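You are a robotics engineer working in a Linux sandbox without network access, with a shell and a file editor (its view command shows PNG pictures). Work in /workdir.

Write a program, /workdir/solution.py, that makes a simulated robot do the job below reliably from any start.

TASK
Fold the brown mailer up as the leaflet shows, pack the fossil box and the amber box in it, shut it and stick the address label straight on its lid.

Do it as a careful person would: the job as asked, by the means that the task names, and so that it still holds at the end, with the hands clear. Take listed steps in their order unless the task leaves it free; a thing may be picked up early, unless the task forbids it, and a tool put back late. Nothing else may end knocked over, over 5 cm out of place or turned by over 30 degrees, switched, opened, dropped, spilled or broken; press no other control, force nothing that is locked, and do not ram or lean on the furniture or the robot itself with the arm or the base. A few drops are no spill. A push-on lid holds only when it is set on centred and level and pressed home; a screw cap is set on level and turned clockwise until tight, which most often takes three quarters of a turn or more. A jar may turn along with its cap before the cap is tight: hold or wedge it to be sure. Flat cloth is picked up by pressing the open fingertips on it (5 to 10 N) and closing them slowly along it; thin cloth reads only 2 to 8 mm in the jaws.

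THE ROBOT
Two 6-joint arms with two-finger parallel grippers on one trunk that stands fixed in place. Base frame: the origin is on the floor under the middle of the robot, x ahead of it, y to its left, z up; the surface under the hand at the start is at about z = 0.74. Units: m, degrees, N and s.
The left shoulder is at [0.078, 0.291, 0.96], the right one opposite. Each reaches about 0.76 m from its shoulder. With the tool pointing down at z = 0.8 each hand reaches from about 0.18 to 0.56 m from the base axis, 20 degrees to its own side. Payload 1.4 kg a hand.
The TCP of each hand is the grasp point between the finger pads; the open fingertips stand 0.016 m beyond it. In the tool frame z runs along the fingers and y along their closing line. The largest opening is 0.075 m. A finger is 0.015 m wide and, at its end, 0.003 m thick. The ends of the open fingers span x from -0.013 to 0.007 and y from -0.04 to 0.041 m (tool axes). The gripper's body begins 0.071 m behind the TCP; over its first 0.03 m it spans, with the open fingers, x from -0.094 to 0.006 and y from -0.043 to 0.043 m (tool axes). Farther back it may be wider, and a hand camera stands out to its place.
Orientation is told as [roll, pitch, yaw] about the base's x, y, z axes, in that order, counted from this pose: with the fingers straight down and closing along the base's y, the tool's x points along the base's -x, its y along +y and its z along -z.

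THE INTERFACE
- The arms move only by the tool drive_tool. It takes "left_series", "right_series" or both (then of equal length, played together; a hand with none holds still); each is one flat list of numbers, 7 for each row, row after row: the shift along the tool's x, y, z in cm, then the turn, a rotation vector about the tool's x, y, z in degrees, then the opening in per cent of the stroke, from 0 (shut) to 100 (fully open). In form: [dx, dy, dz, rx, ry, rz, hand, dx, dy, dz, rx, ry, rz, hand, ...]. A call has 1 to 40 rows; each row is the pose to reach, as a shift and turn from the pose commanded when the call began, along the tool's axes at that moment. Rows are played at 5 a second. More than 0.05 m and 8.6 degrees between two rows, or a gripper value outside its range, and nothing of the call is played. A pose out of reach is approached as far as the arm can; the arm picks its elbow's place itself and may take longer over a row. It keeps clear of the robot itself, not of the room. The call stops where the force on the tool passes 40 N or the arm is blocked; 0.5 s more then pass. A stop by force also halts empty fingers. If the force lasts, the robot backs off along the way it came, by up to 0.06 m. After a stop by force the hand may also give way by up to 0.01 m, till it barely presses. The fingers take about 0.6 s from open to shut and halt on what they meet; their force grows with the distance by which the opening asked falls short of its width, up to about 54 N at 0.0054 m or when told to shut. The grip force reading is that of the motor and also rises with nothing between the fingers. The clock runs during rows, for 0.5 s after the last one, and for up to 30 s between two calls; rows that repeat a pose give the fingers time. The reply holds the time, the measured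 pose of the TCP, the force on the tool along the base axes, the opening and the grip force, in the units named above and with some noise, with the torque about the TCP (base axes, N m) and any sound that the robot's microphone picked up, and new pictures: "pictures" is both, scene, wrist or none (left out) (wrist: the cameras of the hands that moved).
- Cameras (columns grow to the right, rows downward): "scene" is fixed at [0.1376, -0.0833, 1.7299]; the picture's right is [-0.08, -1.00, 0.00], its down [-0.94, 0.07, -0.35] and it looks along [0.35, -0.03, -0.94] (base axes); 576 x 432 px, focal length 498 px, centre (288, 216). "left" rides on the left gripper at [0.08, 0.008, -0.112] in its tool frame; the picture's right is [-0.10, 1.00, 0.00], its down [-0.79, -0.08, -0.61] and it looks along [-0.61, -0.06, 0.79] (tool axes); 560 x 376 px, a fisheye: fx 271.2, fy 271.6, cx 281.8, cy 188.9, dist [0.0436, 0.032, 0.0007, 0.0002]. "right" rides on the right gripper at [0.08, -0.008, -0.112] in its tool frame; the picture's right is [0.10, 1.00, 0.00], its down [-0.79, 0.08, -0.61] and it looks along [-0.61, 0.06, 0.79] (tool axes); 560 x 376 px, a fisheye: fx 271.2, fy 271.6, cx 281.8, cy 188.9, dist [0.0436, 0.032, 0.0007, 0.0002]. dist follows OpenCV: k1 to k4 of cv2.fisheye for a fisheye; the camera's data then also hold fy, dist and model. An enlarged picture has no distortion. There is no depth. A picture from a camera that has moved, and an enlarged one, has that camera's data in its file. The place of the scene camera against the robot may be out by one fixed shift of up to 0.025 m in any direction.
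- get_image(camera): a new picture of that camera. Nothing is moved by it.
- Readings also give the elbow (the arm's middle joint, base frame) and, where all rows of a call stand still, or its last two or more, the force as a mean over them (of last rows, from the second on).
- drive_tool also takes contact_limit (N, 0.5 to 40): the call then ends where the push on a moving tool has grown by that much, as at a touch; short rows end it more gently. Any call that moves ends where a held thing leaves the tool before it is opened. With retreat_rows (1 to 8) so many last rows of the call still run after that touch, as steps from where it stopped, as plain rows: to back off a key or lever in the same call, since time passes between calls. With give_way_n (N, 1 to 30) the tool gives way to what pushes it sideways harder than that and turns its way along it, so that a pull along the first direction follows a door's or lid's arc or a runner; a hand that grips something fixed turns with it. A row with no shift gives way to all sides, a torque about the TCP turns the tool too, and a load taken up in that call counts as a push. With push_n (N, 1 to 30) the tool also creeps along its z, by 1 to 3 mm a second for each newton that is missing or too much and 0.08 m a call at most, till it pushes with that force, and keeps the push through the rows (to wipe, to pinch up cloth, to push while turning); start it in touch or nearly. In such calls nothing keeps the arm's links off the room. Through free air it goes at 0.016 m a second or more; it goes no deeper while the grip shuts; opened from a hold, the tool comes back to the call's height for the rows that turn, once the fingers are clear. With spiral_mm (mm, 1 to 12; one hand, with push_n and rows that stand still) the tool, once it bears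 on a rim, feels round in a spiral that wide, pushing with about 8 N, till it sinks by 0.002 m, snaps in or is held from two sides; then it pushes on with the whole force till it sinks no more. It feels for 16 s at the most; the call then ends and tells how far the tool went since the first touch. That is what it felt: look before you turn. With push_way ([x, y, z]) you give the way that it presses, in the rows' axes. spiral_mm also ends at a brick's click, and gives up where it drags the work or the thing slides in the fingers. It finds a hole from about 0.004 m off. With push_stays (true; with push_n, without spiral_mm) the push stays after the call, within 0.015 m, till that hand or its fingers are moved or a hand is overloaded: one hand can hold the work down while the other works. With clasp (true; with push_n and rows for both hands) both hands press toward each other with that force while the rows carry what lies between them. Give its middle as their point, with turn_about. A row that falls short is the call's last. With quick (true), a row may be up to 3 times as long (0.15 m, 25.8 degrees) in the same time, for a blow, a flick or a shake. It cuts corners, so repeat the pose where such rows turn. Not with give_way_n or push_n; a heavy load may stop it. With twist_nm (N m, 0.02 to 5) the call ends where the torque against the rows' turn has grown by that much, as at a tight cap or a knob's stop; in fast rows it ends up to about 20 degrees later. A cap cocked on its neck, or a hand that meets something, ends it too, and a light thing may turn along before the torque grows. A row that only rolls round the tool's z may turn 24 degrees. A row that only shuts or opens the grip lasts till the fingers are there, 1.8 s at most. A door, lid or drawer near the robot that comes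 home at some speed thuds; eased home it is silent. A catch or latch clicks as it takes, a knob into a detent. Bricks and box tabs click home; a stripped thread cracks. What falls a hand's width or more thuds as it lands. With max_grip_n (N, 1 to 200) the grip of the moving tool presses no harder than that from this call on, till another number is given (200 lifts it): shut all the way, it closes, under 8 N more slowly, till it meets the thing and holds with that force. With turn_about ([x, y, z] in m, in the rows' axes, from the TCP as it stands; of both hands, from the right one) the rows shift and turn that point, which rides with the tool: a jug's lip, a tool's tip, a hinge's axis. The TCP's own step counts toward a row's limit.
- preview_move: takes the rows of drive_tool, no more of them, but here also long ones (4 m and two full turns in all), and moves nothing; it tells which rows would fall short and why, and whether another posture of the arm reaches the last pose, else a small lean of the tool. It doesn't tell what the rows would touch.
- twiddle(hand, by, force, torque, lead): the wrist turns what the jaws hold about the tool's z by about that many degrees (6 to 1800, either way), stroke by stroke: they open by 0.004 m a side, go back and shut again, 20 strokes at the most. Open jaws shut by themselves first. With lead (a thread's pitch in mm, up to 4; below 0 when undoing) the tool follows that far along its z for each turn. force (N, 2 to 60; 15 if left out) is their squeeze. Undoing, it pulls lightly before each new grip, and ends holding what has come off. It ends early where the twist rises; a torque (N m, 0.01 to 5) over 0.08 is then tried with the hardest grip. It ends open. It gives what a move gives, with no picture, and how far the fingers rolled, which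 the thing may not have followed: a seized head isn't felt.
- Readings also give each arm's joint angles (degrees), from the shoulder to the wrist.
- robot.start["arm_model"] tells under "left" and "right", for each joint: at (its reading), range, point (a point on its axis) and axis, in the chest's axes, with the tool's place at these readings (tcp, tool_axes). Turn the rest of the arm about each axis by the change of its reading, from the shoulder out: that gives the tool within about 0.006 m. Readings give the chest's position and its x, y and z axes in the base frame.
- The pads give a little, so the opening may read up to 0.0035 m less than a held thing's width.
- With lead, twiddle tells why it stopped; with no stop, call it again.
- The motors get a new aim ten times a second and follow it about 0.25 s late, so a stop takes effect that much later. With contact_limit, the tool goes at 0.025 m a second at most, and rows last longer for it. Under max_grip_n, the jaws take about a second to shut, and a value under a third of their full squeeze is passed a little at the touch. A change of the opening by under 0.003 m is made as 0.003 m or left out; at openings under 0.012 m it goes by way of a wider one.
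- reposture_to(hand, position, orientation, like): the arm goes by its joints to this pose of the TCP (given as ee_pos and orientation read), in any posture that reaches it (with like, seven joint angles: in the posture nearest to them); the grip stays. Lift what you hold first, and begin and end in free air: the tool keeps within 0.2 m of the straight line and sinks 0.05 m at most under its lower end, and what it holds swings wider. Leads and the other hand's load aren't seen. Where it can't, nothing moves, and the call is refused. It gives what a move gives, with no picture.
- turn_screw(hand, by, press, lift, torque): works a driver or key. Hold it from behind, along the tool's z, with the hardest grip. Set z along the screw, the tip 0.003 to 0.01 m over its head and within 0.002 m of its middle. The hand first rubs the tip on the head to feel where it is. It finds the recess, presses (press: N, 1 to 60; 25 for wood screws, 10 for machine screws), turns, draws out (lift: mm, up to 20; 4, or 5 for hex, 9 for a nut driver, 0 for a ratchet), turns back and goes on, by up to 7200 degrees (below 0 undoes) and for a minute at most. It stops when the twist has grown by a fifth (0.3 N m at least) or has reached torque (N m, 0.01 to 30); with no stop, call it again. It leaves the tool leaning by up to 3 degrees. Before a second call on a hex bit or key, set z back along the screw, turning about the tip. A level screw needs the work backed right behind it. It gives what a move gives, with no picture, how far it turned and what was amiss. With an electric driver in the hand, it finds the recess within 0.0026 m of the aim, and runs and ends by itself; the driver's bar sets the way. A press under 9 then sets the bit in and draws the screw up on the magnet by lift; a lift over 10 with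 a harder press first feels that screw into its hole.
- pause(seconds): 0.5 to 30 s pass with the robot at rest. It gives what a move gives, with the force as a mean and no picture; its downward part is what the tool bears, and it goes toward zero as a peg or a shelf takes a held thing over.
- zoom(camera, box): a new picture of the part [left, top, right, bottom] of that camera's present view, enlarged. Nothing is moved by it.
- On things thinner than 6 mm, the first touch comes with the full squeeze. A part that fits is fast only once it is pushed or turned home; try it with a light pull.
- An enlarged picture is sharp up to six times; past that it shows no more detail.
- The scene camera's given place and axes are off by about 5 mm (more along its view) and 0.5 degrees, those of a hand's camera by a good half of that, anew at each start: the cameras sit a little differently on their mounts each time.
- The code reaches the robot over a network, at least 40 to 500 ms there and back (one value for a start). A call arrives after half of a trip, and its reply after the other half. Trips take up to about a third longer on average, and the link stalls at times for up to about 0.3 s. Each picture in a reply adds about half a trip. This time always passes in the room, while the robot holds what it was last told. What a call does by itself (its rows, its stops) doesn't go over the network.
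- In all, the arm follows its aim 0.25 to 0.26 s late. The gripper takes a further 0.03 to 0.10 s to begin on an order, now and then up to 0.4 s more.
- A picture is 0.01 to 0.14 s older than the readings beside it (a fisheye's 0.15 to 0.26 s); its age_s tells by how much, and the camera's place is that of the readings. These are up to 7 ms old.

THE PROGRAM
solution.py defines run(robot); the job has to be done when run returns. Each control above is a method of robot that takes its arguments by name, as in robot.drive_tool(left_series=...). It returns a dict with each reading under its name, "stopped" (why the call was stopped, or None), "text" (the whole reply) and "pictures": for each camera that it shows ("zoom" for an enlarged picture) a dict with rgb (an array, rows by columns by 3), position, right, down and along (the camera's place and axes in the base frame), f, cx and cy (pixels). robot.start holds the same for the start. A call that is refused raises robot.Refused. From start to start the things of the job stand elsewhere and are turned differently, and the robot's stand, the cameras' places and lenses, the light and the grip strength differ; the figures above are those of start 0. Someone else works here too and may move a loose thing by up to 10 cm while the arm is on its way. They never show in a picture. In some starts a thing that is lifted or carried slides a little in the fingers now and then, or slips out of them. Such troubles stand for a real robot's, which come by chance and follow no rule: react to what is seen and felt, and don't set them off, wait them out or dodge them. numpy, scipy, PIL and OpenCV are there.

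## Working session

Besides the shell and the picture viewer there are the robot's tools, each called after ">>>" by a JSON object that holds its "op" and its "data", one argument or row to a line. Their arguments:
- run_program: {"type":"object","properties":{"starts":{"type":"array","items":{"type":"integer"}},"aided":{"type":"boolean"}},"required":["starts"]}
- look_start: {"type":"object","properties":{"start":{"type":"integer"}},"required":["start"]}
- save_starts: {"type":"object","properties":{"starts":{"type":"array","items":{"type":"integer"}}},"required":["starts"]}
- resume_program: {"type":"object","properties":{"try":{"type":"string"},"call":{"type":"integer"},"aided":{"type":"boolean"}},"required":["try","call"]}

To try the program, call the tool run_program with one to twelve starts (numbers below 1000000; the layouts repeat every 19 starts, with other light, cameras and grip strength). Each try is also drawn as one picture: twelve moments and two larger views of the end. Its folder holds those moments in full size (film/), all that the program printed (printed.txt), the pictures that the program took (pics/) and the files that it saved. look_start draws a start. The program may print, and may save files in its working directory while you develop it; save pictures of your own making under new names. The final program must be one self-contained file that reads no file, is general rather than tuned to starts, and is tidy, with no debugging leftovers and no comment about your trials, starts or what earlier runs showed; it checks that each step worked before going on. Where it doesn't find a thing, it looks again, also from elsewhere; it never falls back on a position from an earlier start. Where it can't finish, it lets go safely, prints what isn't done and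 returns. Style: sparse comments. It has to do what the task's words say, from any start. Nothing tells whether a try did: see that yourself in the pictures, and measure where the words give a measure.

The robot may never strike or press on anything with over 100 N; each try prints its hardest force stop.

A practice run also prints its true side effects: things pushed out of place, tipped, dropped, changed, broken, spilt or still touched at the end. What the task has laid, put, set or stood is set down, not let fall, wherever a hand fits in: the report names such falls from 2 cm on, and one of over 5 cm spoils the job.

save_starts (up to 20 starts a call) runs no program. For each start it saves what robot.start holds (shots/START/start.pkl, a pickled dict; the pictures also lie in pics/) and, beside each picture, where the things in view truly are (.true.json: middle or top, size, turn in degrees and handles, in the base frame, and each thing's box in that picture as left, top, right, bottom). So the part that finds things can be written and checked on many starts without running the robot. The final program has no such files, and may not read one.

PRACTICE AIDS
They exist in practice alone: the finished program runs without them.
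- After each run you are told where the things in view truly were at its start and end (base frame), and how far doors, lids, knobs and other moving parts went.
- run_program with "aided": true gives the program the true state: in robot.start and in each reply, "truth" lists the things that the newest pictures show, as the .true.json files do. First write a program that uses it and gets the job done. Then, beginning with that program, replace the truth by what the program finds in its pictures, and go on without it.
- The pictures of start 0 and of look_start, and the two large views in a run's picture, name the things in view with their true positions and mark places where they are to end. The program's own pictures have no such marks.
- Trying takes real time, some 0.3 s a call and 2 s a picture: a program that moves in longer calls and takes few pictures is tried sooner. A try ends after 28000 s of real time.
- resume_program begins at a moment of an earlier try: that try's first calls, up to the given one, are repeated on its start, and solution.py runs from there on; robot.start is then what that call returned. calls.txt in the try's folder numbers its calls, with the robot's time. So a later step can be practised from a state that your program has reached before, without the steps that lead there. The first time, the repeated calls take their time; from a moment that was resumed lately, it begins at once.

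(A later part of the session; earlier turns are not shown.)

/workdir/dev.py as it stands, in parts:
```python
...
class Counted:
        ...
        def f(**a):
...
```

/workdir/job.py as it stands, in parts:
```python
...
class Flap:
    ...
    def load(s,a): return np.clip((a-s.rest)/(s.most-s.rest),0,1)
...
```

```bash
cd /workdir && cat dev.py | cut -c1-260; cat sum.sh lg.sh; ls runs | tail -14; ls runs/090_start22 | head -20
```

```text
# development harness (not part of the final program)
import pickle,base64,traceback,sys,time
np.set_printoptions(precision=1,suppress=True,linewidth=200)
TRUE_NAMES={'front wall':'front','back wall':'back','lid':'lid','tuck flap':'tuck',**{f'{a} {b}':c+a[0].upper() for a in('left','right') for b,c in(('front ear','earF'),('back ear','earB'),('lid wing','wing'),('outer wall','outer'),('wall top','top'),('inner w
class Dev:log=open('log.txt','w');now={};stage=0;seen={};R=[0,0];pics=();n=0;clock=0;until=None;split=False;ck=None
def LOG(*a):print(*a,file=Dev.log,flush=True)
class Counted:
    def __init__(s,r): s.r_=r;s.start=r.start;s.Refused=r.Refused
    def __getattr__(s,k):
        def f(**a):
            if Dev.n>=Dev.stop:Dev.stop=9999;raise KeyError('stop')
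            try:out=getattr(s.r_,k)(**a)
            except s.Refused as e:LOG('   REFUSED',str(e)[:200]);raise
            Dev.n+=1;Dev.clock=out.get('clock',Dev.clock);t=out.get('truth')
            if t and out.get('pictures'):
                Dev.now={x['name']:x for x in(t['things'] if isinstance(t,dict) else t)}
                for name,x in Dev.now.items():
                    if 'centre' in x and 'mailer' not in name and Dev.stage<(9 if name==LABEL else 6):
                        c=np.array(x['centre'])*1000;old=Dev.seen.setdefault(name,c)
                        if norm(c-old)>3:LOG('*',Dev.n,'MOVED',name,(c-old).round());Dev.seen[name]=c
            if 'left_force' in out:Dev.R=[round(norm(out[k+'_force'])) for k in('left','right')]
            ex=[l for l in out['text'].split('\n') if k=='drive_tool' and not l.startswith(('left_','right_','clock','chest','left joints','right joints','truth','stops so far'))]
            if ex:LOG('   TEXT',str(ex)[:230])
            return out
        return f
def truths():return {TRUE_NAMES[k[13:]]:x['now'] for k,x in Dev.now.items() if k[13:] in TRUE_NAMES and 'now' in x}
def caller():
    f=sys._getframe(2);o=[]
    while f and len(o)<2:
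        n=f.f_code.co_name
        if n not in('go','move','swing','go','<lambda>','sight','look','survey','attempt','_attempt','<dictcomp>'):o.append(n)
        f=f.f_back
    return '<'.join(o)
def angles(b,all=True):
    t=truths();return ' '.join(f"{k}={a:.0f}"+(f'({t[k]:.0f})' if k in t else '') for k,a in b.ang.items() if max(abs(a),abs(t.get(k,0)))>3 and(k not in b.fixed or abs(a-t.get(k,a))>3))
_go,_fit,_fm,_ft,_attempt,_best=Rig.go,Rig.fit,fit_mailer,fit_thing,attempt,best_place
def go(s,paths,**k):
    who=caller();pic=any(re.search(p,who) for p in Dev.pics) and not who.startswith('aside')
    if pic and Dev.split and len(paths)==1 and len(listed(*paths.values()))>3 and not sys._getframe(1).f_code.co_name=='swing':
        for w in listed(*paths.values()):go(s,{h:w for h in paths},**k)
        return
    _go(s,paths,**k,**({'pictures':'both'} if pic else{}))
    for h in paths if not who.startswith('aside') else():
        w=s.now(h);LOG('  ',Dev.n,who,HAND[h][0],w.p.round(),'err',s.tip(h)-w.p,'F',s.force(h),'w',round(s.A[h].w,1),*(['R',*Dev.R] if max(Dev.R)>26 else[]),*([f'{k}={v:.0f}' for k,v in truths().items() if abs(v)>3 and k not in s.fixed] if pic else[]))
def dumped(f):
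    def g(cam,C0,y0,S,*name):
        out=f(cam,C0,y0,S,*name);Dev.hits=out[2:];pickle.dump((cam.raw,C0,y0,S,out[0],name[0] if name else truths()),open(f'fit_{Dev.n:03d}.pkl','wb'));return out
    return g
def fit(s,cam,C,J,loose,thing):
    h=LEFT if J[:,9:39].any() else RIGHT if J[:,39:69].any() else 0;old=s.tip(h) if h else 0;share=_fit(s,cam,C,J,loose,thing);m=Dev.now.get(thing or 'brown mailer');k=THING if thing else 0
    est=np.r_[s.x[k:k+2],np.degrees(s.x[k+2])];err=m and est-[*np.array(m['centre'][:2])*1000,m['yaw']+90]
    LOG(' L',Dev.n,HAND.get(h,'scene'),'FAILED'*(not share),'%d/%.2f'%Dev.hits,thing or '',est.round(),'err',err if m else '-',*(['tip',s.tip(h)-old] if h else[]),'' if thing else angles(s));return share
def attempt(b,what,step,done=lambda:True,tries=3):
    def loud():
        save(b)
        try:step()
        except Trouble as t:LOG('* TROUBLE',Dev.n,what,':',t,[f.name for f in traceback.extract_tb(t.__traceback__)][1:-1]);raise
    def said():
        ok=done();LOG('*',Dev.n,what,'ok' if ok else 'NOT OK',np.r_[b.x[:2],np.degrees(b.x[2])].round(),angles(b));return ok
    return _attempt(b,what,loud,said,tries)
def best_place(b,steps,later=()):
    t=time.time();w,p=_best(b,steps,later);LOG(' plan',getattr(steps[0],'func',steps[0]).__name__,getattr(steps[0],'keywords',''),b.x[:3]*[1,1,57.3],round(w),(p*[1,1,57.3]).round(),comfort(b,steps,np.array([b.x[:3],p])),round(time.time()-t,1));return w,p
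Rig.go,Rig.fit,fit_mailer,fit_thing=go,fit,dumped(_fm),dumped(_ft)
def save(b):
    d={n:v for n,v in vars(b).items() if n not in('r','A','eye')};d['put_back']=b.put_back and vars(b.put_back);d['A']={h:{n:vars(v) if n in('goal','K') else v for n,v in vars(a).items()} for h,a in b.A.items()}
    d['eye']={n:v for n,v in vars(b.eye).items() if n not in('rgb','feat','raw')};d['at']=Dev.clock,Dev.n;pickle.dump(d,open(f'at_{Dev.n}.pkl','wb'))
def rest(b,first=0,until=None):
    for k in range(first,until or len(STAGES)):Dev.stage=k;save(b);LOG('* STAGE',k,'call',Dev.n,'t',Dev.clock,STAGES[k].__name__);STAGES[k](b)
    save(b)
def restore(robot,d):
    mk=lambda c,v:(lambda o:(vars(o).update(v),o)[1])(c.__new__(c));b=mk(Rig,d);b.put_back=d.get('put_back') and mk(P,d['put_back']);b.r=robot;b.eye=mk(Cam,d['eye']);b.eye.rgb=np.zeros((432,576,3));b.A={h:mk(Arm,v) for h,v in d['A'].items()}
    for h,k in ARM.items():a=b.A[h];a.K=mk(Kin,a.K);a.goal=mk(P,a.goal);a.x=b.x[k:k+30]
    return b
def run(robot):
    robot=Counted(robot)
    try:
        clock,ck,code=min(Dev.jobs,key=lambda j:abs(j[0]-robot.start['clock']))
        if ck:b=restore(robot,pickle.loads(base64.b64decode(ck)));Dev.clock,Dev.n=b.at
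        else:b=Rig(robot)
        exec(code,{**globals(),'b':b});save(b);LOG('* ALL DONE',Dev.n,Dev.clock)
    except Exception as e:LOG('* END',Dev.n,repr(e)[:200],[(f.name,f.lineno) for f in traceback.extract_tb(e.__traceback__)][-4:])
    robot.get_image(camera='scene');LOG('* truth',' '.join(f'{k}={v:.0f}' for k,v in truths().items() if abs(v)>3))
# sum.sh N [regex]: short summary of the last N runs
for d in $(ls -d runs/* | tail -${1:-1}); do echo "== $d"; grep -E "^\*|TEXT|REFUSED|FAILED${2:+|$2}" $d/log.txt | grep -Ev "click, click|STAGE|(moving|finding) the mailer ok|holding the front wall ok${V:+|$V}" | sed -E 's/the commanded pose is now the measured one//;s/\(the readings are from after the stop\)//;s/  +/ /g;s/\. / /g;s/\.\]/]/g' | cut -c1-${W:-170}; done
# lg.sh RUN FROM TO
awk -v a=$2 -v b=$3 '{n=($1=="L"||$1=="*")?$2:$1} n+0==n{k=n} k>=a&&k<=b' runs/$1/log.txt | cut -c1-${4:-170} | sed 's/  */ /g;s/\. / /g;s/\.\]/]/g'
089_start30
089_start36
090_start22
090_start23
090_start26
090_start31
090_start32
090_start33
090_start34
090_start35
090_start37
090_start38
090_start46
090_start49
at_0.pkl
at_104.pkl
at_11.pkl
at_122.pkl
at_141.pkl
at_147.pkl
at_159.pkl
at_165.pkl
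at_176.pkl
at_220.pkl
at_223.pkl
at_229.pkl
at_23.pkl
at_235.pkl
at_246.pkl
at_257.pkl
at_297.pkl
at_307.pkl
at_326.pkl
at_347.pkl
```

```bash
cd /workdir && for s in 22 23 26 32 33 34 49; do echo == $s; grep -n -B1 -A1 -i "crack" runs/090_start$s/log.txt | cut -c1-190 | sed 's/  */ /g'; done
```

```text
== 22
337- 321 put_box<step l [ -3. -28. 9.] err [ 1.4 -2.7 4.5] F [ 0.9 -0. -4.1] w 49.0
338: TEXT ['heard: crack']
339- 322 put_box<step l [ -3. -28. 9.] err [ 0.8 -1.8 3.1] F [ 0.7 -0. -2.5] w 55.4
== 23
484- 442 put_box<step l [-3. 31. 9.] err [-3.5 -0. -0.6] F [ 0.9 -0. -2.9] w 44.8
485: TEXT ['heard: crack']
486- 443 put_box<step l [-3. 31. 9.] err [-3.4 -0.2 -0.9] F [ 0.7 0.1 -1.6] w 51.2
== 26
459- 422 put_box<step l [-3. 31. 9.] err [-1.9 0.9 1.6] F [ 1. -0.4 -3.7] w 44.9
460: TEXT ['heard: crack']
461- 423 put_box<step l [-3. 31. 9.] err [-1.7 1.1 -0.1] F [ 0.5 -0.2 -1.5] w 51.0
== 32
382- 358 put_box<step l [-3. 31. 9.] err [-3.4 0.4 0. ] F [ 1.3 -0.1 -3.8] w 45.0
383: TEXT ['heard: crack']
384- 359 put_box<step l [-3. 31. 9.] err [-2.9 0.4 -0.2] F [ 1. -0.1 -2.4] w 50.7
== 33
364- 349 put_box<step l [-3. 31. 9.] err [-0.4 1.1 1.2] F [ 0.7 -0.3 -3.3] w 44.8
365: TEXT ['heard: crack']
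366- 350 put_box<step l [-3. 31. 9.] err [-0.7 0.9 1. ] F [ 0.7 -0.3 -2.3] w 50.4
== 34
== 49
399- 386 put_box<step l [-3. 31. 9.] err [-3.4 -1.4 0.2] F [ 1.1 0.2 -3.3] w 45.0
400: TEXT ['heard: crack']
401- 387 put_box<step l [-3. 31. 9.] err [-3.1 -1.4 -0.6] F [ 0.7 0.2 -1.6] w 51.4
```

```bash
cd /workdir && for s in 35 37 38 46; do echo == $s; grep -n -E "take_box|packing|STAGE 6|plan put_box" runs/090_start$s/log.txt | cut -c1-190 | sed 's/  */ /g' | head -14; done; ls runs/090_start37 | grep -v pkl
```

```text
== 35
340:* STAGE 6 call 315 t 887.7 pack_boxes
346: 322 take_box<step l [ -5. 182. 85.] err [-0.9 0.1 -0.4] F [ 0.1 -0. 0.1] w 71.8
348: 324 take_box<step l [ -5. 183. 45.] err [-0.4 -1.6 0.2] F [ 0.2 0.4 -0.3] w 71.8
350: 326 take_box<step l [ -5. 184. 12.] err [-0.1 0.1 -1. ] F [-0.1 -0.1 0.6] w 71.8
351: 327 take_box<step l [ -5. 184. 12.] err [ 0.9 0.9 -1.5] F [-0.4 -0.3 1.1] w 49.0
352: 328 take_box<step l [ -5. 184. 30.] err [-1.9 2.7 -1.8] F [-0.1 -0.6 1. ] w 49.0
362:* 338 packing the fossil box ok [425. 44. -1.] 
364: 341 take_box<step l [ 86. 153. 85.] err [-0. -0.7 3. ] F [ 0.3 0.2 -1. ] w 71.6
367:* TROUBLE 343 packing the amber box : the amber box is not where it was ['step', 'take_box']
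372: 351 take_box<step l [ 84. 155. 85.] err [0.1 0.5 0.9] F [ 0.1 -0.1 -0.3] w 72.4
375: 354 take_box<step l [ 83. 154. 45.] err [24.5 2. 37.5] F [-0.1 0.1 -9.3] w 72.2
378:* TROUBLE 358 packing the amber box : stopped in row 5 (left hand): the force on the tool passed its limit at 40 N (the readings are from after the stop); the commanded pose is now the m
383: 367 take_box<step l [204. 145. 85.] err [-15.8 14.4 -30.1] F [-0. -1.8 9.6] w 72.4
385: 369 take_box<step l [204. 146. 45.] err [-16.4 15.9 -15.7] F [ 1. -1.8 4.4] w 72.0
== 37
326:* STAGE 6 call 302 t 882.3 pack_boxes
327: plan put_box {'Y': -28} [389.3 122.9 12.4] 26 [414. 120. -12.] [-30. 36.] 0.2
339: 315 take_box<step l [154. 224. 85.] err [ 1.7 -2.9 2.2] F [-0.1 0.4 -0.4] w 72.2
341: 317 take_box<step l [156. 224. 45.] err [ 2.3 -2.7 2.7] F [-0.1 0.4 -0.4] w 72.2
343: 319 take_box<step l [157. 223. 12.] err [ 1.4 -0.9 5.2] F [ 0.6 0.2 -1.4] w 72.2
344: 320 take_box<step l [157. 223. 12.] err [ 2.5 -1.9 3.7] F [ 0.1 0.3 -0.8] w 50.4
345: 321 take_box<step l [157. 223. 30.] err [-3.4 -2.9 -8.1] F [-0.6 0.3 2. ] w 50.4
355:* 334 packing the fossil box ok [414. 123. -14.] 
357: 337 take_box<step l [ 72. 173. 85.] err [2.7 1.1 6.5] F [ 0.4 -0.3 -2. ] w 72.0
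359: 339 take_box<step l [ 72. 173. 45.] err [2.5 0.9 7.2] F [ 0.6 -0.3 -2.4] w 72.0
361: 341 take_box<step l [ 73. 173. 12.] err [15.4 0.5 14.5] F [-0.6 0. -3.2] w 72.0
362: 342 take_box<step l [ 73. 173. 12.] err [ 8.7 -3.7 13.8] F [ 0.4 0.4 -4. ] w 0.0
363:* TROUBLE 342 packing the amber box : the fingers hold 0.0 mm ['step', 'take_box']
368: 350 take_box<step l [ 68. 192. 85.] err [ 1.4 -0.2 -0.6] F [-0.3 0.1 0.3] w 71.7
== 38
341:* STAGE 6 call 319 t 900.0 pack_boxes
342: plan put_box {'Y': -28} [391.9 44.8 7. ] 26 [414. 40. -12.] [-15.3 36. ] 0.2
354: 332 take_box<step l [ 67. 225. 85.] err [ 5.6 -0.1 8.7] F [-0.1 0.4 -2.4] w 72.4
356: 334 take_box<step l [ 67. 227. 45.] err [33.2 -9.9 34.3] F [-1.2 2.4 -7.8] w 72.4
359:* TROUBLE 338 packing the fossil box : stopped in row 6 (left hand): the force on the tool passed its limit at 40 N (the readings are from after the stop); the commanded pose is now the 
364: 347 take_box<step l [235. 147. 85.] err [ -8.2 29.7 -24.9] F [-1.8 -4.2 8.6] w 72.4
366: 349 take_box<step l [236. 148. 45.] err [-11.1 31. -12.9] F [-0.2 -4. 4. ] w 72.2
368: 351 take_box<step l [236. 149. 12.] err [ 7.2 13. 15.7] F [ 0.3 -2.3 -5.4] w 71.8
369: 352 take_box<step l [236. 149. 12.] err [17.5 7.9 15.1] F [-1.8 -1.8 -3.5] w 0.0
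370:* TROUBLE 352 packing the fossil box : the fingers hold 0.0 mm ['step', 'take_box']
375: 360 take_box<step l [253. 131. 85.] err [10.1 5.5 -8.3] F [-2.8 -0.7 3.5] w 71.6
377: 362 take_box<step l [254. 132. 45.] err [13.6 11.9 -8.4] F [-3.8 -1.6 4. ] w 71.6
379: 364 take_box<step l [254. 133. 12.] err [14.4 11.9 5.5] F [-2.4 -1.9 -0.5] w 71.6
380: 365 take_box<step l [254. 133. 12.] err [14.1 12.7 2.1] F [-2.7 -1.9 0.6] w 49.3
== 46
337:* STAGE 6 call 315 t 835.5 pack_boxes
343: 322 take_box<step l [ 54. 242. 85.] err [-1. -0.4 0.5] F [ 0.5 0.1 -0.7] w 72.4
345: 324 take_box<step l [ 54. 243. 45.] err [-0.4 -0.7 0.4] F [ 0.3 0.2 -0.5] w 72.4
347: 326 take_box<step l [ 54. 243. 12.] err [ 0.2 -0.2 0.7] F [ 0.2 0.1 -0.5] w 72.4
348: 327 take_box<step l [ 54. 243. 12.] err [-0.2 0.6 -0.8] F [-0.3 -0.2 0.7] w 49.0
349: 328 take_box<step l [ 54. 243. 30.] err [-2.3 0.7 -1.4] F [ 0.1 -0.1 0.3] w 49.0
359:* 338 packing the fossil box ok [418. 86. 1.] topL=82(78)
361: 341 take_box<step l [ 89. 151. 85.] err [ 1.4 -1.5 1. ] F [-0.1 0.2 -0.1] w 72.0
363: 343 take_box<step l [ 89. 152. 45.] err [22.4 -4.9 25.9] F [ 0.8 0.4 -6.1] w 72.0
366:* TROUBLE 347 packing the amber box : stopped in row 5 (left hand): the arm was blocked (hand on something outside); the commanded pose is now the measured one ['step', 'take_box', 'move
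371: 355 take_box<step l [ 90. 152. 85.] err [-14.1 2.6 -13.2] F [ 0.1 -0.2 3.5] w 72.0
373: 357 take_box<step l [ 90. 153. 45.] err [32.6 -3. 24.2] F [-3.6 -0.1 -1.4] w 72.0
376:* TROUBLE 361 packing the amber box : stopped in row 5 (left hand): the force on the tool passed its limit at 40 N (the readings are from after the stop); the commanded pose is now the m
381:* 369 packing the amber box ok [493. 298. 23.] 
calls.txt
film
film.png
log.txt
pics
printed.txt
solution.py
```

```bash
cd /workdir && ls runs/090_start35/pics | awk -F_ '$1>=338 && $1<=356' | grep png | tr '\n' ' '; ls runs/090_start35/film | head -20; bash lg.sh 090_start35 338 358 150; sed -n 338,356p runs/090_start35/calls.txt | cut -c1-120
```

```text
346_right.png 347_zoom.png 00_0s.png
01_52s.png
02_96s.png
03_159s.png
04_252s.png
05_448s.png
06_625s.png
07_859s.png
08_967s.png
09_1029s.png
10_1072s.png
11_1080s.png
* 338 packing the fossil box ok [425 44 -1] 
 L 340 scene 95/0.68 amber box [514 201 72] err [ 12.4 -6.8 -90.9] 
 341 take_box<step l [ 86 153 85] err [-0 -0.7 3 ] F [ 0.3 0.2 -1 ] w 71.6
 L 342 left FAILED 14/0.20 amber box [514 201 72] err [ 12.4 -6.8 -90.9] tip [0 0 0] 
 L 343 left FAILED 15/0.22 amber box [514 201 72] err [ 12.4 -6.8 -90.9] tip [0 0 0] 
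* TROUBLE 343 packing the amber box : the amber box is not where it was ['step', 'take_box']
 344 withdraw<recover l [ 86 153 85] err [-0.3 -0.6 2.7] F [ 0.3 0.2 -0.9] w 71.6
 346 withdraw<recover r [-219 -606 210] err [-0.7 -0.2 0.7] F [ 0.2 -0 -0.4] w 39.6
 L 348 scene 229/0.50 [427 42 -1] err [ 9.6 -4 -0.9] 
 L 350 scene 94/0.68 amber box [514 201 72] err [ 12.2 -6.8 -90.9] 
 351 take_box<step l [ 84 155 85] err [0.1 0.5 0.9] F [ 0.1 -0.1 -0.3] w 72.4
 L 352 left FAILED 17/0.25 amber box [514 201 72] err [ 12.2 -6.8 -90.9] tip [0 0 0] 
 L 353 left 19/0.28 amber box [514 201 72] err [ 11.9 -7.3 -90.9] tip [0.5 0.9 0.6] 
 354 take_box<step l [ 83 154 45] err [24.5 2 37.5] F [-0.1 0.1 -9.3] w 72.2
 L 355 left 23/0.32 amber box [514 201 72] err [ 11.7 -7 -90.9] tip [ 0.1 -1.2 -0.7] 
 TEXT ['stopped in row 5 (left hand): the force on the tool passed its limit at 40 N (the readings are from after the stop); the commanded pose is n
* TROUBLE 358 packing the amber box : stopped in row 5 (left hand): the force on the tool passed its limit at 40 N (the readings are from after the st
338 946.5 s drive_tool
339 946.8 s get_image
340 947.5 s zoom
341 953.9 s drive_tool
342 954.1 s get_image
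343 954.5 s get_image
344 956.6 s drive_tool
345 962.9 s drive_tool
346 964.8 s drive_tool
347 965.0 s get_image
348 966.2 s zoom
349 967.2 s get_image
350 968.0 s zoom
351 974.4 s drive_tool
352 974.6 s get_image
353 975.0 s get_image
354 976.8 s drive_tool
355 977.0 s get_image
356 978.7 s drive_tool
```

```bash
cd /workdir && ls runs/090_start35/pics | grep png | tail -50 | tr '\n' ' '; cat tmp/vt.py; cat mont.py
```

```text
320_right.png 322_zoom.png 324_right.png 332_right.png 333_zoom.png 335_right.png 346_right.png 347_zoom.png 360_zoom.png 364_zoom.png 365_scene.png 366_zoom.png 368_left.png 370_left.png 376_left.png 381_left.png 384_scene.png 385_zoom.png 387_left.png 388_left.png 392_scene.png 393_zoom.png 394_scene.png 395_zoom.png 397_left.png 398_left.png 400_left.png 408_scene.png 409_zoom.png 410_scene.png 411_zoom.png 413_left.png 415_left.png 421_scene.png 422_zoom.png 423_scene.png 424_zoom.png 426_left.png 428_left.png 434_scene.png 435_zoom.png 436_scene.png 437_zoom.png 438_scene.png 439_zoom.png 440_scene.png 441_zoom.png 444_scene.png 445_zoom.png 446_scene.png import sys,pickle,glob
sys.path.insert(0,'/workdir')
from vis import *
np.set_printoptions(precision=1,suppress=True,linewidth=200)
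run=sorted(glob.glob('runs/'+sys.argv[1]+'*'))[-1];sc=float(sys.argv[2]);ims=[]
for n in sys.argv[3:]:
    raw,C0,y0,S,y,name=pickle.load(open(f'{run}/fit_{int(n):03d}.pkl','rb'));c=Cam(raw);y,H,k=fit_thing(c,C0,y0,S,name);print(n,y,k,np.sqrt(np.diag(S)),np.sqrt(np.diag(inv(H+inv(S)))))
    im=cv2.resize(c.rgb[:,:,::-1],None,fx=sc,fy=sc)
    for yy,col in((y0,(0,0,255)),(y,(0,255,0))):
        for u in Block(c,C0,yy,name).uv:cv2.circle(im,tuple(np.round((u+.5)*sc-.5).astype(int)),1,col,-1)
    ims.append(cv2.copyMakeBorder(im,0,int(432*sc)+1-im.shape[0],0,0,0))
cv2.imwrite('tmp/a.png',np.hstack(ims))
import sys,cv2,numpy as np,glob
# mont.py out ncols scale files...
out,nc,sc=sys.argv[1],int(sys.argv[2]),float(sys.argv[3])
fs=sys.argv[4:]
ims=[]
for f in fs:
    im=cv2.imread(f)
    im=cv2.resize(im,None,fx=sc,fy=sc,interpolation=cv2.INTER_AREA if sc<1 else cv2.INTER_CUBIC)
    cv2.putText(im,f.split('/')[-1][:-4],(3,14),0,.5,(0,255,255),1)
    ims.append(im)
H=max(i.shape[0] for i in ims);W=max(i.shape[1] for i in ims)
nr=-(-len(ims)//nc)
o=np.zeros((H*nr,W*nc,3),np.uint8)
for k,im in enumerate(ims): o[k//nc*H:k//nc*H+im.shape[0],k%nc*W:k%nc*W+im.shape[1]]=im
cv2.imwrite(out,o)
```

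```bash
cd /workdir && sed -i 's/y,H,k=fit_thing/y,H,*k=fit_thing/' tmp/vt.py && python3 tmp/vt.py 090_start35 1.2 342 355 && python3 -c "
import pickle,cv2,numpy as np
a=cv2.imread('tmp/a.png');ims=[]
for r,n in(('35',348),('38',340)):
    import glob
    fs=sorted(glob.glob(f'runs/090_start{r}/fit_*.pkl'));f=[f for f in fs if int(f[-7:-4])>=n][0];raw=pickle.load(open(f,'rb'))[0];ims.append(raw['rgb'][:,:,::-1]);print(f)
b=np.hstack(ims);b=cv2.copyMakeBorder(b,0,0,0,max(0,a.shape[1]-b.shape[1]),0)[:,:a.shape[1]];cv2.imwrite('tmp/a.png',np.vstack([a[:455],b]))"
```

```text
342 [ 0.7 -1.1 -0.9  1.   0.2  0.4  0. ] [np.int64(14), np.float64(0.2028985507246377)] [6.1 5.7 6.2 5.3 5.4 5.6 0.5] [3.5 4.4 5.4 4.1 3.6 4.8 0.5]
355 [ 0.8  1.1  0.4 -0.8  0.2  0.3  0. ] [np.int64(23), np.float64(0.3150684931506849)] [5.4 5.5 5.7 5.3 5.4 5.4 0.5] [3.3 4.2 4.3 3.8 3.2 4.4 0.4]
runs/090_start35/fit_348.pkl
runs/090_start38/fit_344.pkl
```

View /workdir/tmp/a.png

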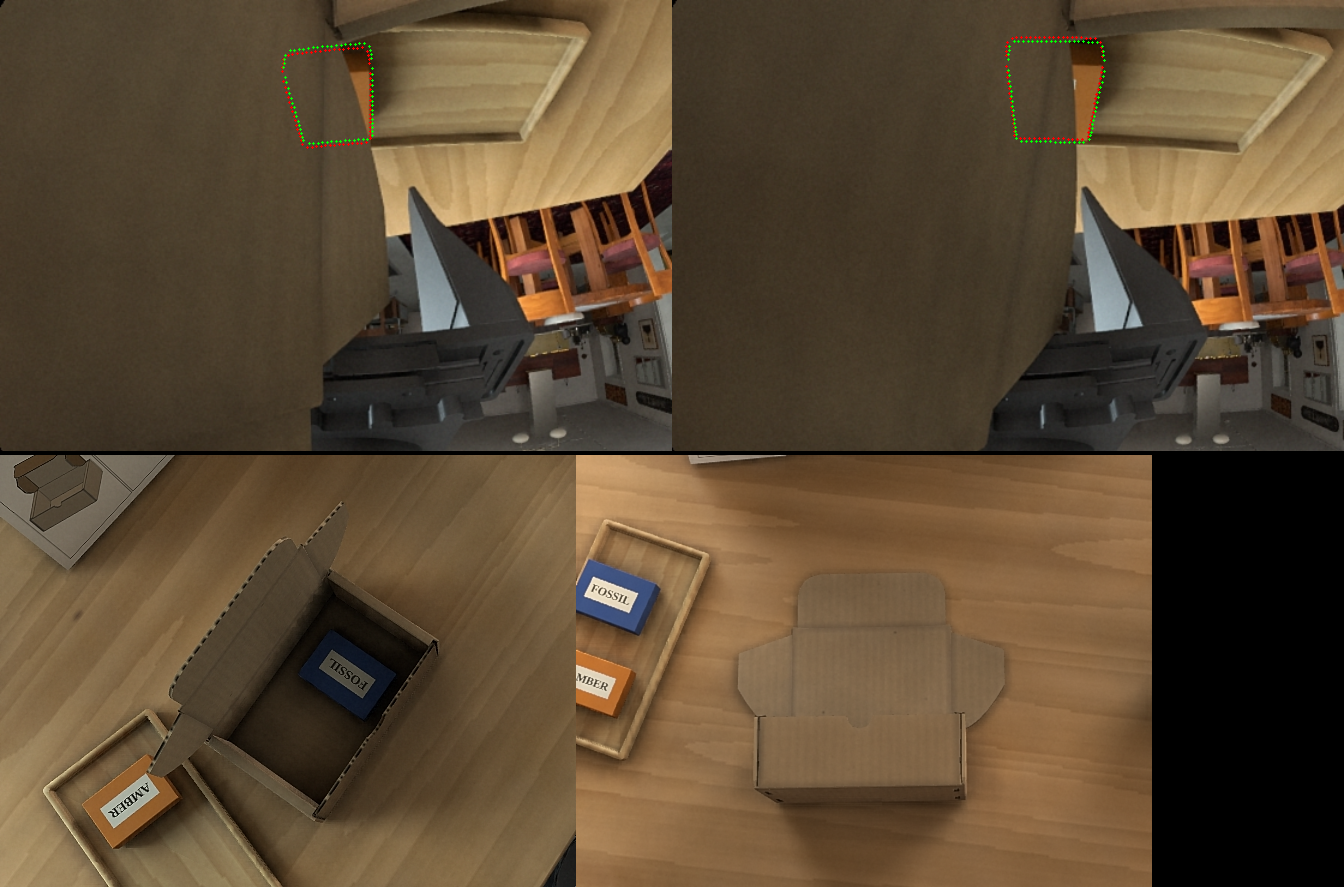

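```bash
cd /workdir && bash lg.sh 090_start22 425 470 170 | grep -v "^ [0-9]* aside" | head -50; ls runs/090_start22/pics | grep -E "scene.png" | tr '\n' ' '
```

```text
 L 427 scene 170/0.39 [387 -4 31] err [-3.3 1.8 -0.5] lid=98 tuck=88 wingL=87 wingR=92
* 427 shutting the lid ok [387 -4 31] lid=98 tuck=88 wingL=87 wingR=92
* STAGE 9 call 427 t 1186.0 label_lid
 L 429 scene FAILED 34/0.21 address label [384 31 -85] err [-140 351 -50] 
 L 431 scene FAILED 34/0.21 address label [384 31 -85] err [-140 351 -50] 
 L 433 scene FAILED 34/0.21 address label [384 31 -85] err [-140 351 -50] 
* TROUBLE 433 sticking the label on : the label is not to be seen ['<lambda>']
 434 withdraw<recover l [126 581 210] err [-0.2 1.8 0.8] F [ 0.2 -0.3 -0.4] w 40.0
 435 withdraw<recover r [-443 -384 210] err [-1.4 -0.8 2.7] F [ 0.3 -0.2 -1.6] w 38.7
 L 437 scene 63/0.28 [490 134 15] err [100.1 139.6 -16.2] 
 plan lay_label [490.1 133.6 14.8] 26 [450 100 30] [ 1.6 26.8] 0.2
 438 slide<settle l [ 0 60 111] err [-1.1 1.6 0.6] F [ 0.2 -0.6 -0.5] w 0.0
 438 slide<settle r [ -0 -60 111] err [-1.8 -1.3 2.2] F [ 0.9 0.8 -1 ] w 0.0
 L 439 left FAILED 13/0.03 [490 134 15] err [100.1 139.6 -16.2] tip [0 0 0] 
 L 440 left FAILED 14/0.04 [490 134 15] err [100.1 139.6 -16.2] tip [0 0 0] 
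* TROUBLE 440 sticking the label on : the mailer is not where it was ['<lambda>', 'settle', 'slide']
 441 withdraw<recover l [ 0 60 111] err [0.9 0.6 0.8] F [-0.1 -0.3 -0.3] w 25.9
 443 withdraw<recover r [ -0 -60 111] err [ 0.5 -0.4 2.6] F [ 0.3 0.4 -0.7] w 25.9
 L 446 scene FAILED 73/0.20 [474 124 12] err [ 84 130 -19] 
* END 446 Unfinished('sticking the label on') [('rest', 1012), ('label_lid', 930), ('attempt', 1004), ('attempt', 593)]
* truth 
000_scene.png 003_scene.png 028_scene.png 150_scene.png 353_scene.png 372_scene.png 391_scene.png 477_scene.png 479_scene.png 481_scene.png 485_scene.png 494_scene.png 496_scene.png 
```

```bash
cd /workdir && bash lg.sh 090_start26 470 530 190 | grep -n "" | sed -n '/STAGE 8/,$p' | cut -d: -f2- | head -34; grep -n "STAGE [789]" runs/090_start26/log.txt
```

```text
* STAGE 8 call 483 t 1342.7 shut_lid
 484 let_go<shut_lid r [-60 -50 39] err [ 2.7 -1.3 0.8] F [-0.2 0.3 -0.3] w 35.9
 485 let_go<shut_lid r [-60 -80 106] err [0.6 0.7 0.1] F [-0.1 -0.2 0.1] w 35.9
 L 487 scene 248/0.58 [393 -6 28] err [-3.4 -3.4 -1.5] tuck=41 wingL=87 wingR=85
 488 shut<loud l [ 45 25 231] err [ 0.3 -0.9 -0.4] F [-0 0.2 0.2] w 66.1
 L 489 left 102/0.58 [393 -6 28] err [-2.9 -3.4 -1.5] tip [-1.6 1.1 -1.7] tuck=41(42) wingL=87(88) wingR=85(84)
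 490 shut<loud l [ 44 25 200] err [ 0.7 -0.6 0.8] F [-0.1 0 -0.2] w 66.1
 491 shut<loud l [ 6 25 146] err [ 0.6 0.4 -0.1] F [ 0.8 -0.1 -4.8] w 54.6
 492 shut<loud l [ 26 25 136] err [-1.5 0.8 -2.2] F [-0.6 0.2 -3.7] w 37.0
 493 shut<loud l [-24 25 81] err [16.5 -5.9 20.5] F [-2.4 -0.4 -6.3] w 37.6
 494 shut<loud l [-14 25 65] err [29.8 -6.2 29.2] F [ -2.4 -3.4 -14.4] w 65.9
 495 shut<loud l [-14 25 65] err [29.8 -4.3 25.9] F [ -2.8 -3.1 -21.4] w 65.9
 TEXT ['stopped in row 9 (left hand): the held thing left the tool; the commanded pose is now the measured one']
 L 501 scene FAILED 13/0.04 [393 -6 28] err [ 163.1 -531.4 -90.5] lid=88(5) tuck=88(82) wingL=87(88) wingR=85(84) topR=82(94)
* 501 shutting the lid ok [393 -6 28] lid=88(5) tuck=88(82) wingL=87(88) wingR=85(84) topR=82(94)
* STAGE 9 call 501 t 1406.7 label_lid
 L 503 scene FAILED 9/0.10 address label [ 381 -356 70] err [-2 3 63] 
 L 505 scene FAILED 10/0.11 address label [ 381 -356 70] err [-2 3 63] 
 L 507 scene FAILED 10/0.11 address label [ 381 -356 70] err [-2 3 63] 
* TROUBLE 507 sticking the label on : the label is not to be seen ['<lambda>']
 508 withdraw<recover l [100 590 210] err [-2.5 0.3 0.4] F [ 0.5 -0.1 -0.5] w 51.2
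 509 withdraw<recover r [-435 -394 211] err [-0.6 -0.2 0.1] F [ 0.1 0 -0 ] w 38.9
 L 511 scene FAILED 14/0.04 [393 -6 28] err [ 163.1 -530.4 -90.5] lid=91(5) tuck=88(82) wingL=92(88) wingR=92(84) topR=82(94)
 L 513 scene FAILED 9/0.10 address label [ 381 -356 70] err [-2 3 63] 
 L 515 scene FAILED 10/0.11 address label [ 381 -356 70] err [-2 3 63] 
 L 517 scene FAILED 10/0.11 address label [ 381 -356 70] err [-2 3 63] 
* TROUBLE 517 sticking the label on : the label is not to be seen ['<lambda>']
 518 withdraw<recover l [100 590 210] err [-2.8 0.1 0.2] F [ 0.5 -0.1 -0.4] w 51.2
 519 withdraw<recover r [-435 -394 211] err [-0.8 -0.1 0.1] F [ 0.2 -0 -0.1] w 38.9
 L 521 scene FAILED 10/0.03 [393 -6 28] err [ 163.1 -530.4 -90.5] lid=91(5) tuck=88(82) wingL=92(88) wingR=92(84) topR=82(94)
* END 521 Unfinished('sticking the label on') [('rest', 1012), ('label_lid', 930), ('attempt', 1004), ('attempt', 593)]
* truth wingL=88 tuck=82 lid=5 topL=82 innerL=97 earBL=90 outerL=90 back=90 wingR=84 front=90 topR=94
467:* STAGE 7 call 429 t 1162.1 fold_lid
523:* STAGE 8 call 483 t 1342.7 shut_lid
538:* STAGE 9 call 501 t 1406.7 label_lid
```

```bash
cd /workdir && ls runs/090_start26/film; grep -E "^\* [0-9]+ (rolling|folding the (left|right) wing|packing|bending)" runs/090_start26/log.txt | cut -c1-150; python3 -c "
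import pickle,cv2,numpy as np
ims=[]
for r,n in(('26',487),('26',489)):
    raw=pickle.load(open(f'runs/090_start{r}/fit_{n}.pkl','rb'))[0];im=raw['rgb'][:,:,::-1];ims.append(cv2.resize(im,(int(im.shape[1]*500/im.shape[0]),500)))
cv2.imwrite('tmp/a.png',np.hstack(ims))"
```

```text
00_0s.png
01_57s.png
02_107s.png
03_199s.png
04_318s.png
05_529s.png
06_780s.png
07_976s.png
08_1162s.png
09_1410s.png
10_1421s.png
11_1431s.png
* 306 rolling the right side wall ok [448.  29. -18.] back=87(86) earBL=-7(-9) earFR=81 earBR=83 outerR=40(48) topR=55(20) innerR=45(1)
* 384 rolling the left side wall ok [380. -45. -13.] earFL=82 earBL=86 outerL=40 topL=55(22) innerL=45(-0)
* 408 packing the fossil box ok [377. -42. -12.] 
* 427 packing the amber box ok [376. -42. -12.] 
* 446 folding the right wing ok [377. -38. -12.] wingR=82
* 467 folding the left wing ok [375. -40. -13.] wingL=87 wingR=85(84)
* 483 bending the tuck flap ok [391.  -3.  28.] tuck=42 wingL=87 wingR=85(84)
```

View /workdir/tmp/a.png

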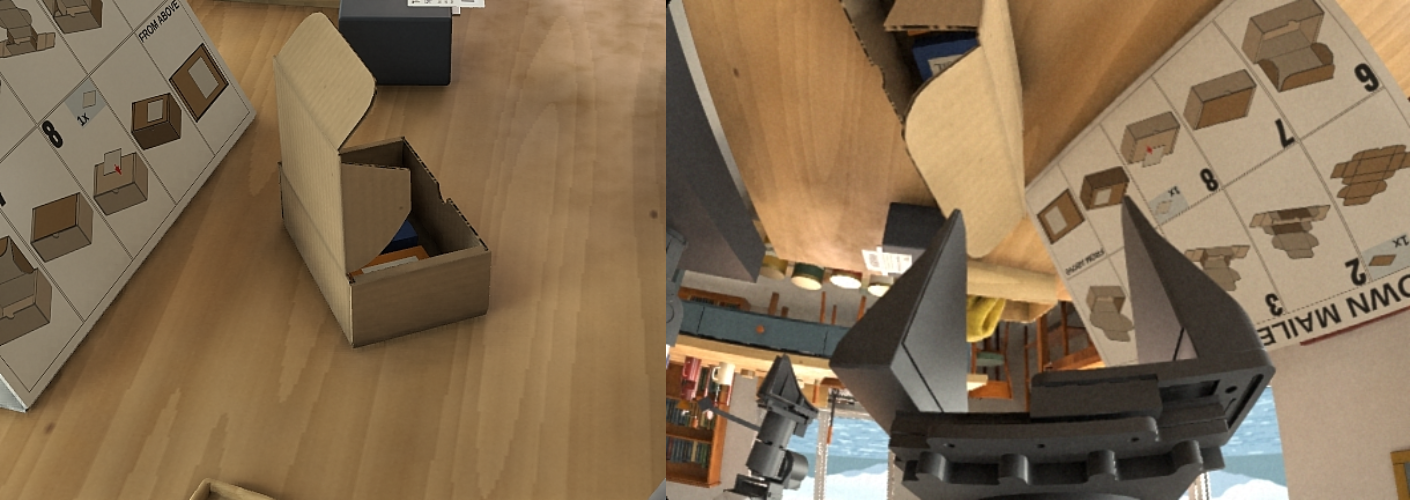

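```bash
cd /workdir && for d in runs/08[5-9]* runs/090*; do if grep -q "STAGE 8" $d/log.txt; then echo "== $d $(sed -n '/STAGE 8/,/STAGE 9/p' $d/log.txt | grep -E '^ L .* left' | head -1 | grep -oE '(lid|tuck|wing.|top.)=[-0-9()]+' | tr '\n' ' ')"; sed -n '/STAGE 8/,/STAGE 9/p' $d/log.txt | grep "shut<" | sed -n 5,7p | sed 's/  */ /g' | grep -oE "err \[[^]]*\]" | tr '\n' ' '; echo; fi; done; grep -A12 "def fold_wing" old/v089/job.py | head -4 | cut -c1-250
```

```text
== runs/085_start14 tuck=40(42) wingL=88(88) wingR=93(92) 
err [-2.5 1.6 -3.3] err [ 2.3 3.7 -2.1] err [ 1.4 3.4 -2.5] 
== runs/086_start16 tuck=39(41) wingL=88(87) wingR=91(89) 
err [-0.7 1.1 1.4] err [4.4 1.7 0.8] err [ 4. 3.6 -1.4] 
== runs/090_start22 tuck=39(45) wingL=87(88) wingR=92(88) 
err [3.1 1.1 5.2] err [ 5.3 0.1 -0.1] err [ 3.8 -0.4 0.4] 
== runs/090_start23 tuck=41(43) wingL=92(92) wingR=94(93) 
err [2.3 2.9 2.2] err [ 4.8 2.7 -2.6] err [ 4.5 3.2 -2.6] 
== runs/090_start26 tuck=41(42) wingL=87(88) wingR=85(84) 
err [16.5 -5.9 20.5] err [29.8 -6.2 29.2] err [29.8 -4.3 25.9] 
== runs/090_start32 tuck=40(42) wingL=88(88) wingR=96(94) 
err [-1.3 0.7 1.8] err [ 3.2 -1.1 -0.6] err [ 1.3 -1.7 -0.9] 
== runs/090_start33 tuck=39(41) wingL=92(92) wingR=92(90) 
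err [1.1 1.4 4.6] err [ 1.9 2.4 -0.8] err [ 1.3 1.9 -0.7] 
== runs/090_start34 tuck=40(42) wingL=90(91) wingR=95(93) 
err [0.7 0.5 1.4] err [ 2.2 2.8 -2.1] err [ 1.6 2.6 -1.6] 
== runs/090_start37 tuck=41(42) wingL=84(86) wingR=95(93) 
err [-1.1 0.6 0.2] err [ 3.1 0.9 -0.6] err [ 2.2 0.7 -0.7] 
== runs/090_start49 tuck=40(42) wingL=86(86) wingR=93(92) 
err [-3.1 0.9 -0.2] err [ 3.8 1.8 -1.5] err [ 4.6 2.6 -1.3] 
def fold_wing(b,h):
    take_front(b,-h);lid=table((0,0),(14,10),(60,8),(90,2),(160,-4))
    turn_ear(b,h,'wing',lambda a:lid(a)[0],table((0,15,12,-45),(45,15,15,-45),(90,0,42,-40),(160,-10,56,-27)),40,121,160,80)
def bend_tuck(b,h,top=76,lean=42):
```

```bash
cd /workdir && ls shots | tr '\n' ' '; echo; ls runs/090_start26/pics | grep scene.png | tr '\n' ' '; ls tmp/*.py | tr '\n' ' '; cat tmp/L2.py; python3 mont.py tmp/a.png 2 1.2 runs/090_start22/pics/477_scene.png $(ls runs/090_start26/pics/*scene.png | tail -3 | head -1)
```

```text
0 1 10 11 12 13 14 15 16 17 18 2 3 4 5 6 7 8 9 
000_scene.png 003_scene.png 032_scene.png 051_scene.png 170_scene.png 220_scene.png 236_scene.png 438_scene.png 457_scene.png 476_scene.png 553_scene.png 555_scene.png 557_scene.png 561_scene.png 563_scene.png 565_scene.png 567_scene.png 571_scene.png 573_scene.png tmp/L.py tmp/L2.py tmp/cal1.py tmp/cal2.py tmp/cal3.py tmp/chroma.py tmp/core_old.py tmp/d.py tmp/draw.py tmp/ears.py tmp/ev.py tmp/exp_old.py tmp/feas.py tmp/feas2.py tmp/fing.py tmp/fing2.py tmp/fing3.py tmp/fric.py tmp/inj.py tmp/k.py tmp/lay.py tmp/off.py tmp/ov.py tmp/pb.py tmp/rec.py tmp/rect.py tmp/rect2.py tmp/rf.py tmp/run.py tmp/run_a.py tmp/sc.py tmp/sp.py tmp/strain.py tmp/t.py tmp/t1.py tmp/t2.py tmp/t3.py tmp/t4.py tmp/t5.py tmp/t6.py tmp/t7.py tmp/t8.py tmp/t9.py tmp/tab.py tmp/top.py tmp/ve.py tmp/vf.py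 tmp/vis_old.py tmp/vt.py tmp/x1.py tmp/x2.py import pickle,glob,sys
exec(''.join(open('/workdir/'+f).read() for f in('vis.py','core.py','job.py')))
np.set_printoptions(precision=1,suppress=True,linewidth=200)
def load(run,n):
    d=pickle.load(open(f'/workdir/runs/{run}/at_{n}.pkl','rb'));mk=lambda c,v:(lambda o:(vars(o).update(v),o)[1])(c.__new__(c));b=mk(Rig,d);b.put_back=d.get('put_back') and mk(P,d['put_back']);b.r=None;b.eye=mk(Cam,d['eye']);b.A={h:mk(Arm,v) for h,v in d['A'].items()}
    for h,k in ARM.items():a=b.A[h];a.K=mk(Kin,a.K);a.goal=mk(P,a.goal);a.x=b.x[k:k+30]
    return b
```

View /workdir/tmp/a.png

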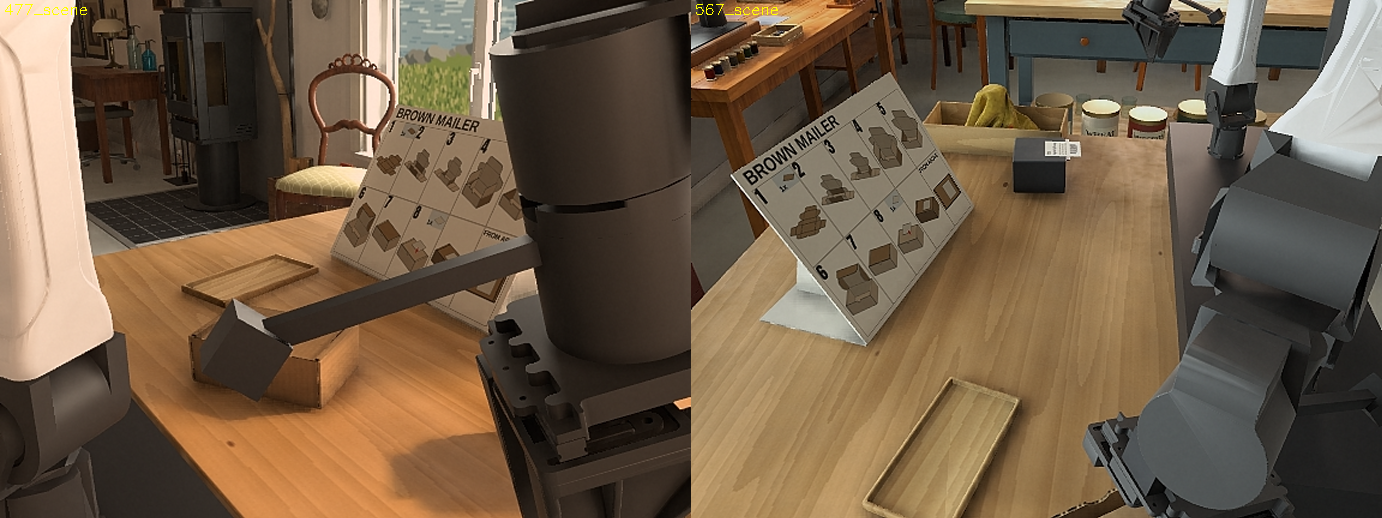

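>>> {"op": "save_starts", "data": {
  "starts": [200,201,202,203,204,205,206,207,208,209,210,211,212,213,214,215,216,217,218,219]
}}

```text
shots/200: start.pkl, pics/000_scene.true.json, pics/000_right.true.json, pics/000_left.true.json
shots/201: start.pkl, pics/000_scene.true.json, pics/000_right.true.json, pics/000_left.true.json
shots/202: start.pkl, pics/000_scene.true.json, pics/000_right.true.json, pics/000_left.true.json
shots/203: start.pkl, pics/000_scene.true.json, pics/000_right.true.json, pics/000_left.true.json
shots/204: start.pkl, pics/000_scene.true.json, pics/000_right.true.json, pics/000_left.true.json
shots/205: start.pkl, pics/000_scene.true.json, pics/000_right.true.json, pics/000_left.true.json
shots/206: start.pkl, pics/000_scene.true.json, pics/000_right.true.json, pics/000_left.true.json
shots/207: start.pkl, pics/000_scene.true.json, pics/000_right.true.json, pics/000_left.true.json
shots/208: start.pkl, pics/000_scene.true.json, pics/000_right.true.json, pics/000_left.true.json
shots/209: start.pkl, pics/000_scene.true.json, pics/000_right.true.json, pics/000_left.true.json
shots/210: start.pkl, pics/000_scene.true.json, pics/000_right.true.json, pics/000_left.true.json
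shots/211: start.pkl, pics/000_scene.true.json, pics/000_right.true.json, pics/000_left.true.json
shots/212: start.pkl, pics/000_scene.true.json, pics/000_right.true.json, pics/000_left.true.json
shots/213: start.pkl, pics/000_scene.true.json, pics/000_right.true.json, pics/000_left.true.json
shots/214: start.pkl, pics/000_scene.true.json, pics/000_right.true.json, pics/000_left.true.json
shots/215: start.pkl, pics/000_scene.true.json, pics/000_right.true.json, pics/000_left.true.json
shots/216: start.pkl, pics/000_scene.true.json, pics/000_right.true.json, pics/000_left.true.json
shots/217: start.pkl, pics/000_scene.true.json, pics/000_right.true.json, pics/000_left.true.json
shots/218: start.pkl, pics/000_scene.true.json, pics/000_right.true.json, pics/000_left.true.json
shots/219: start.pkl, pics/000_scene.true.json, pics/000_right.true.json, pics/000_left.true.json
```

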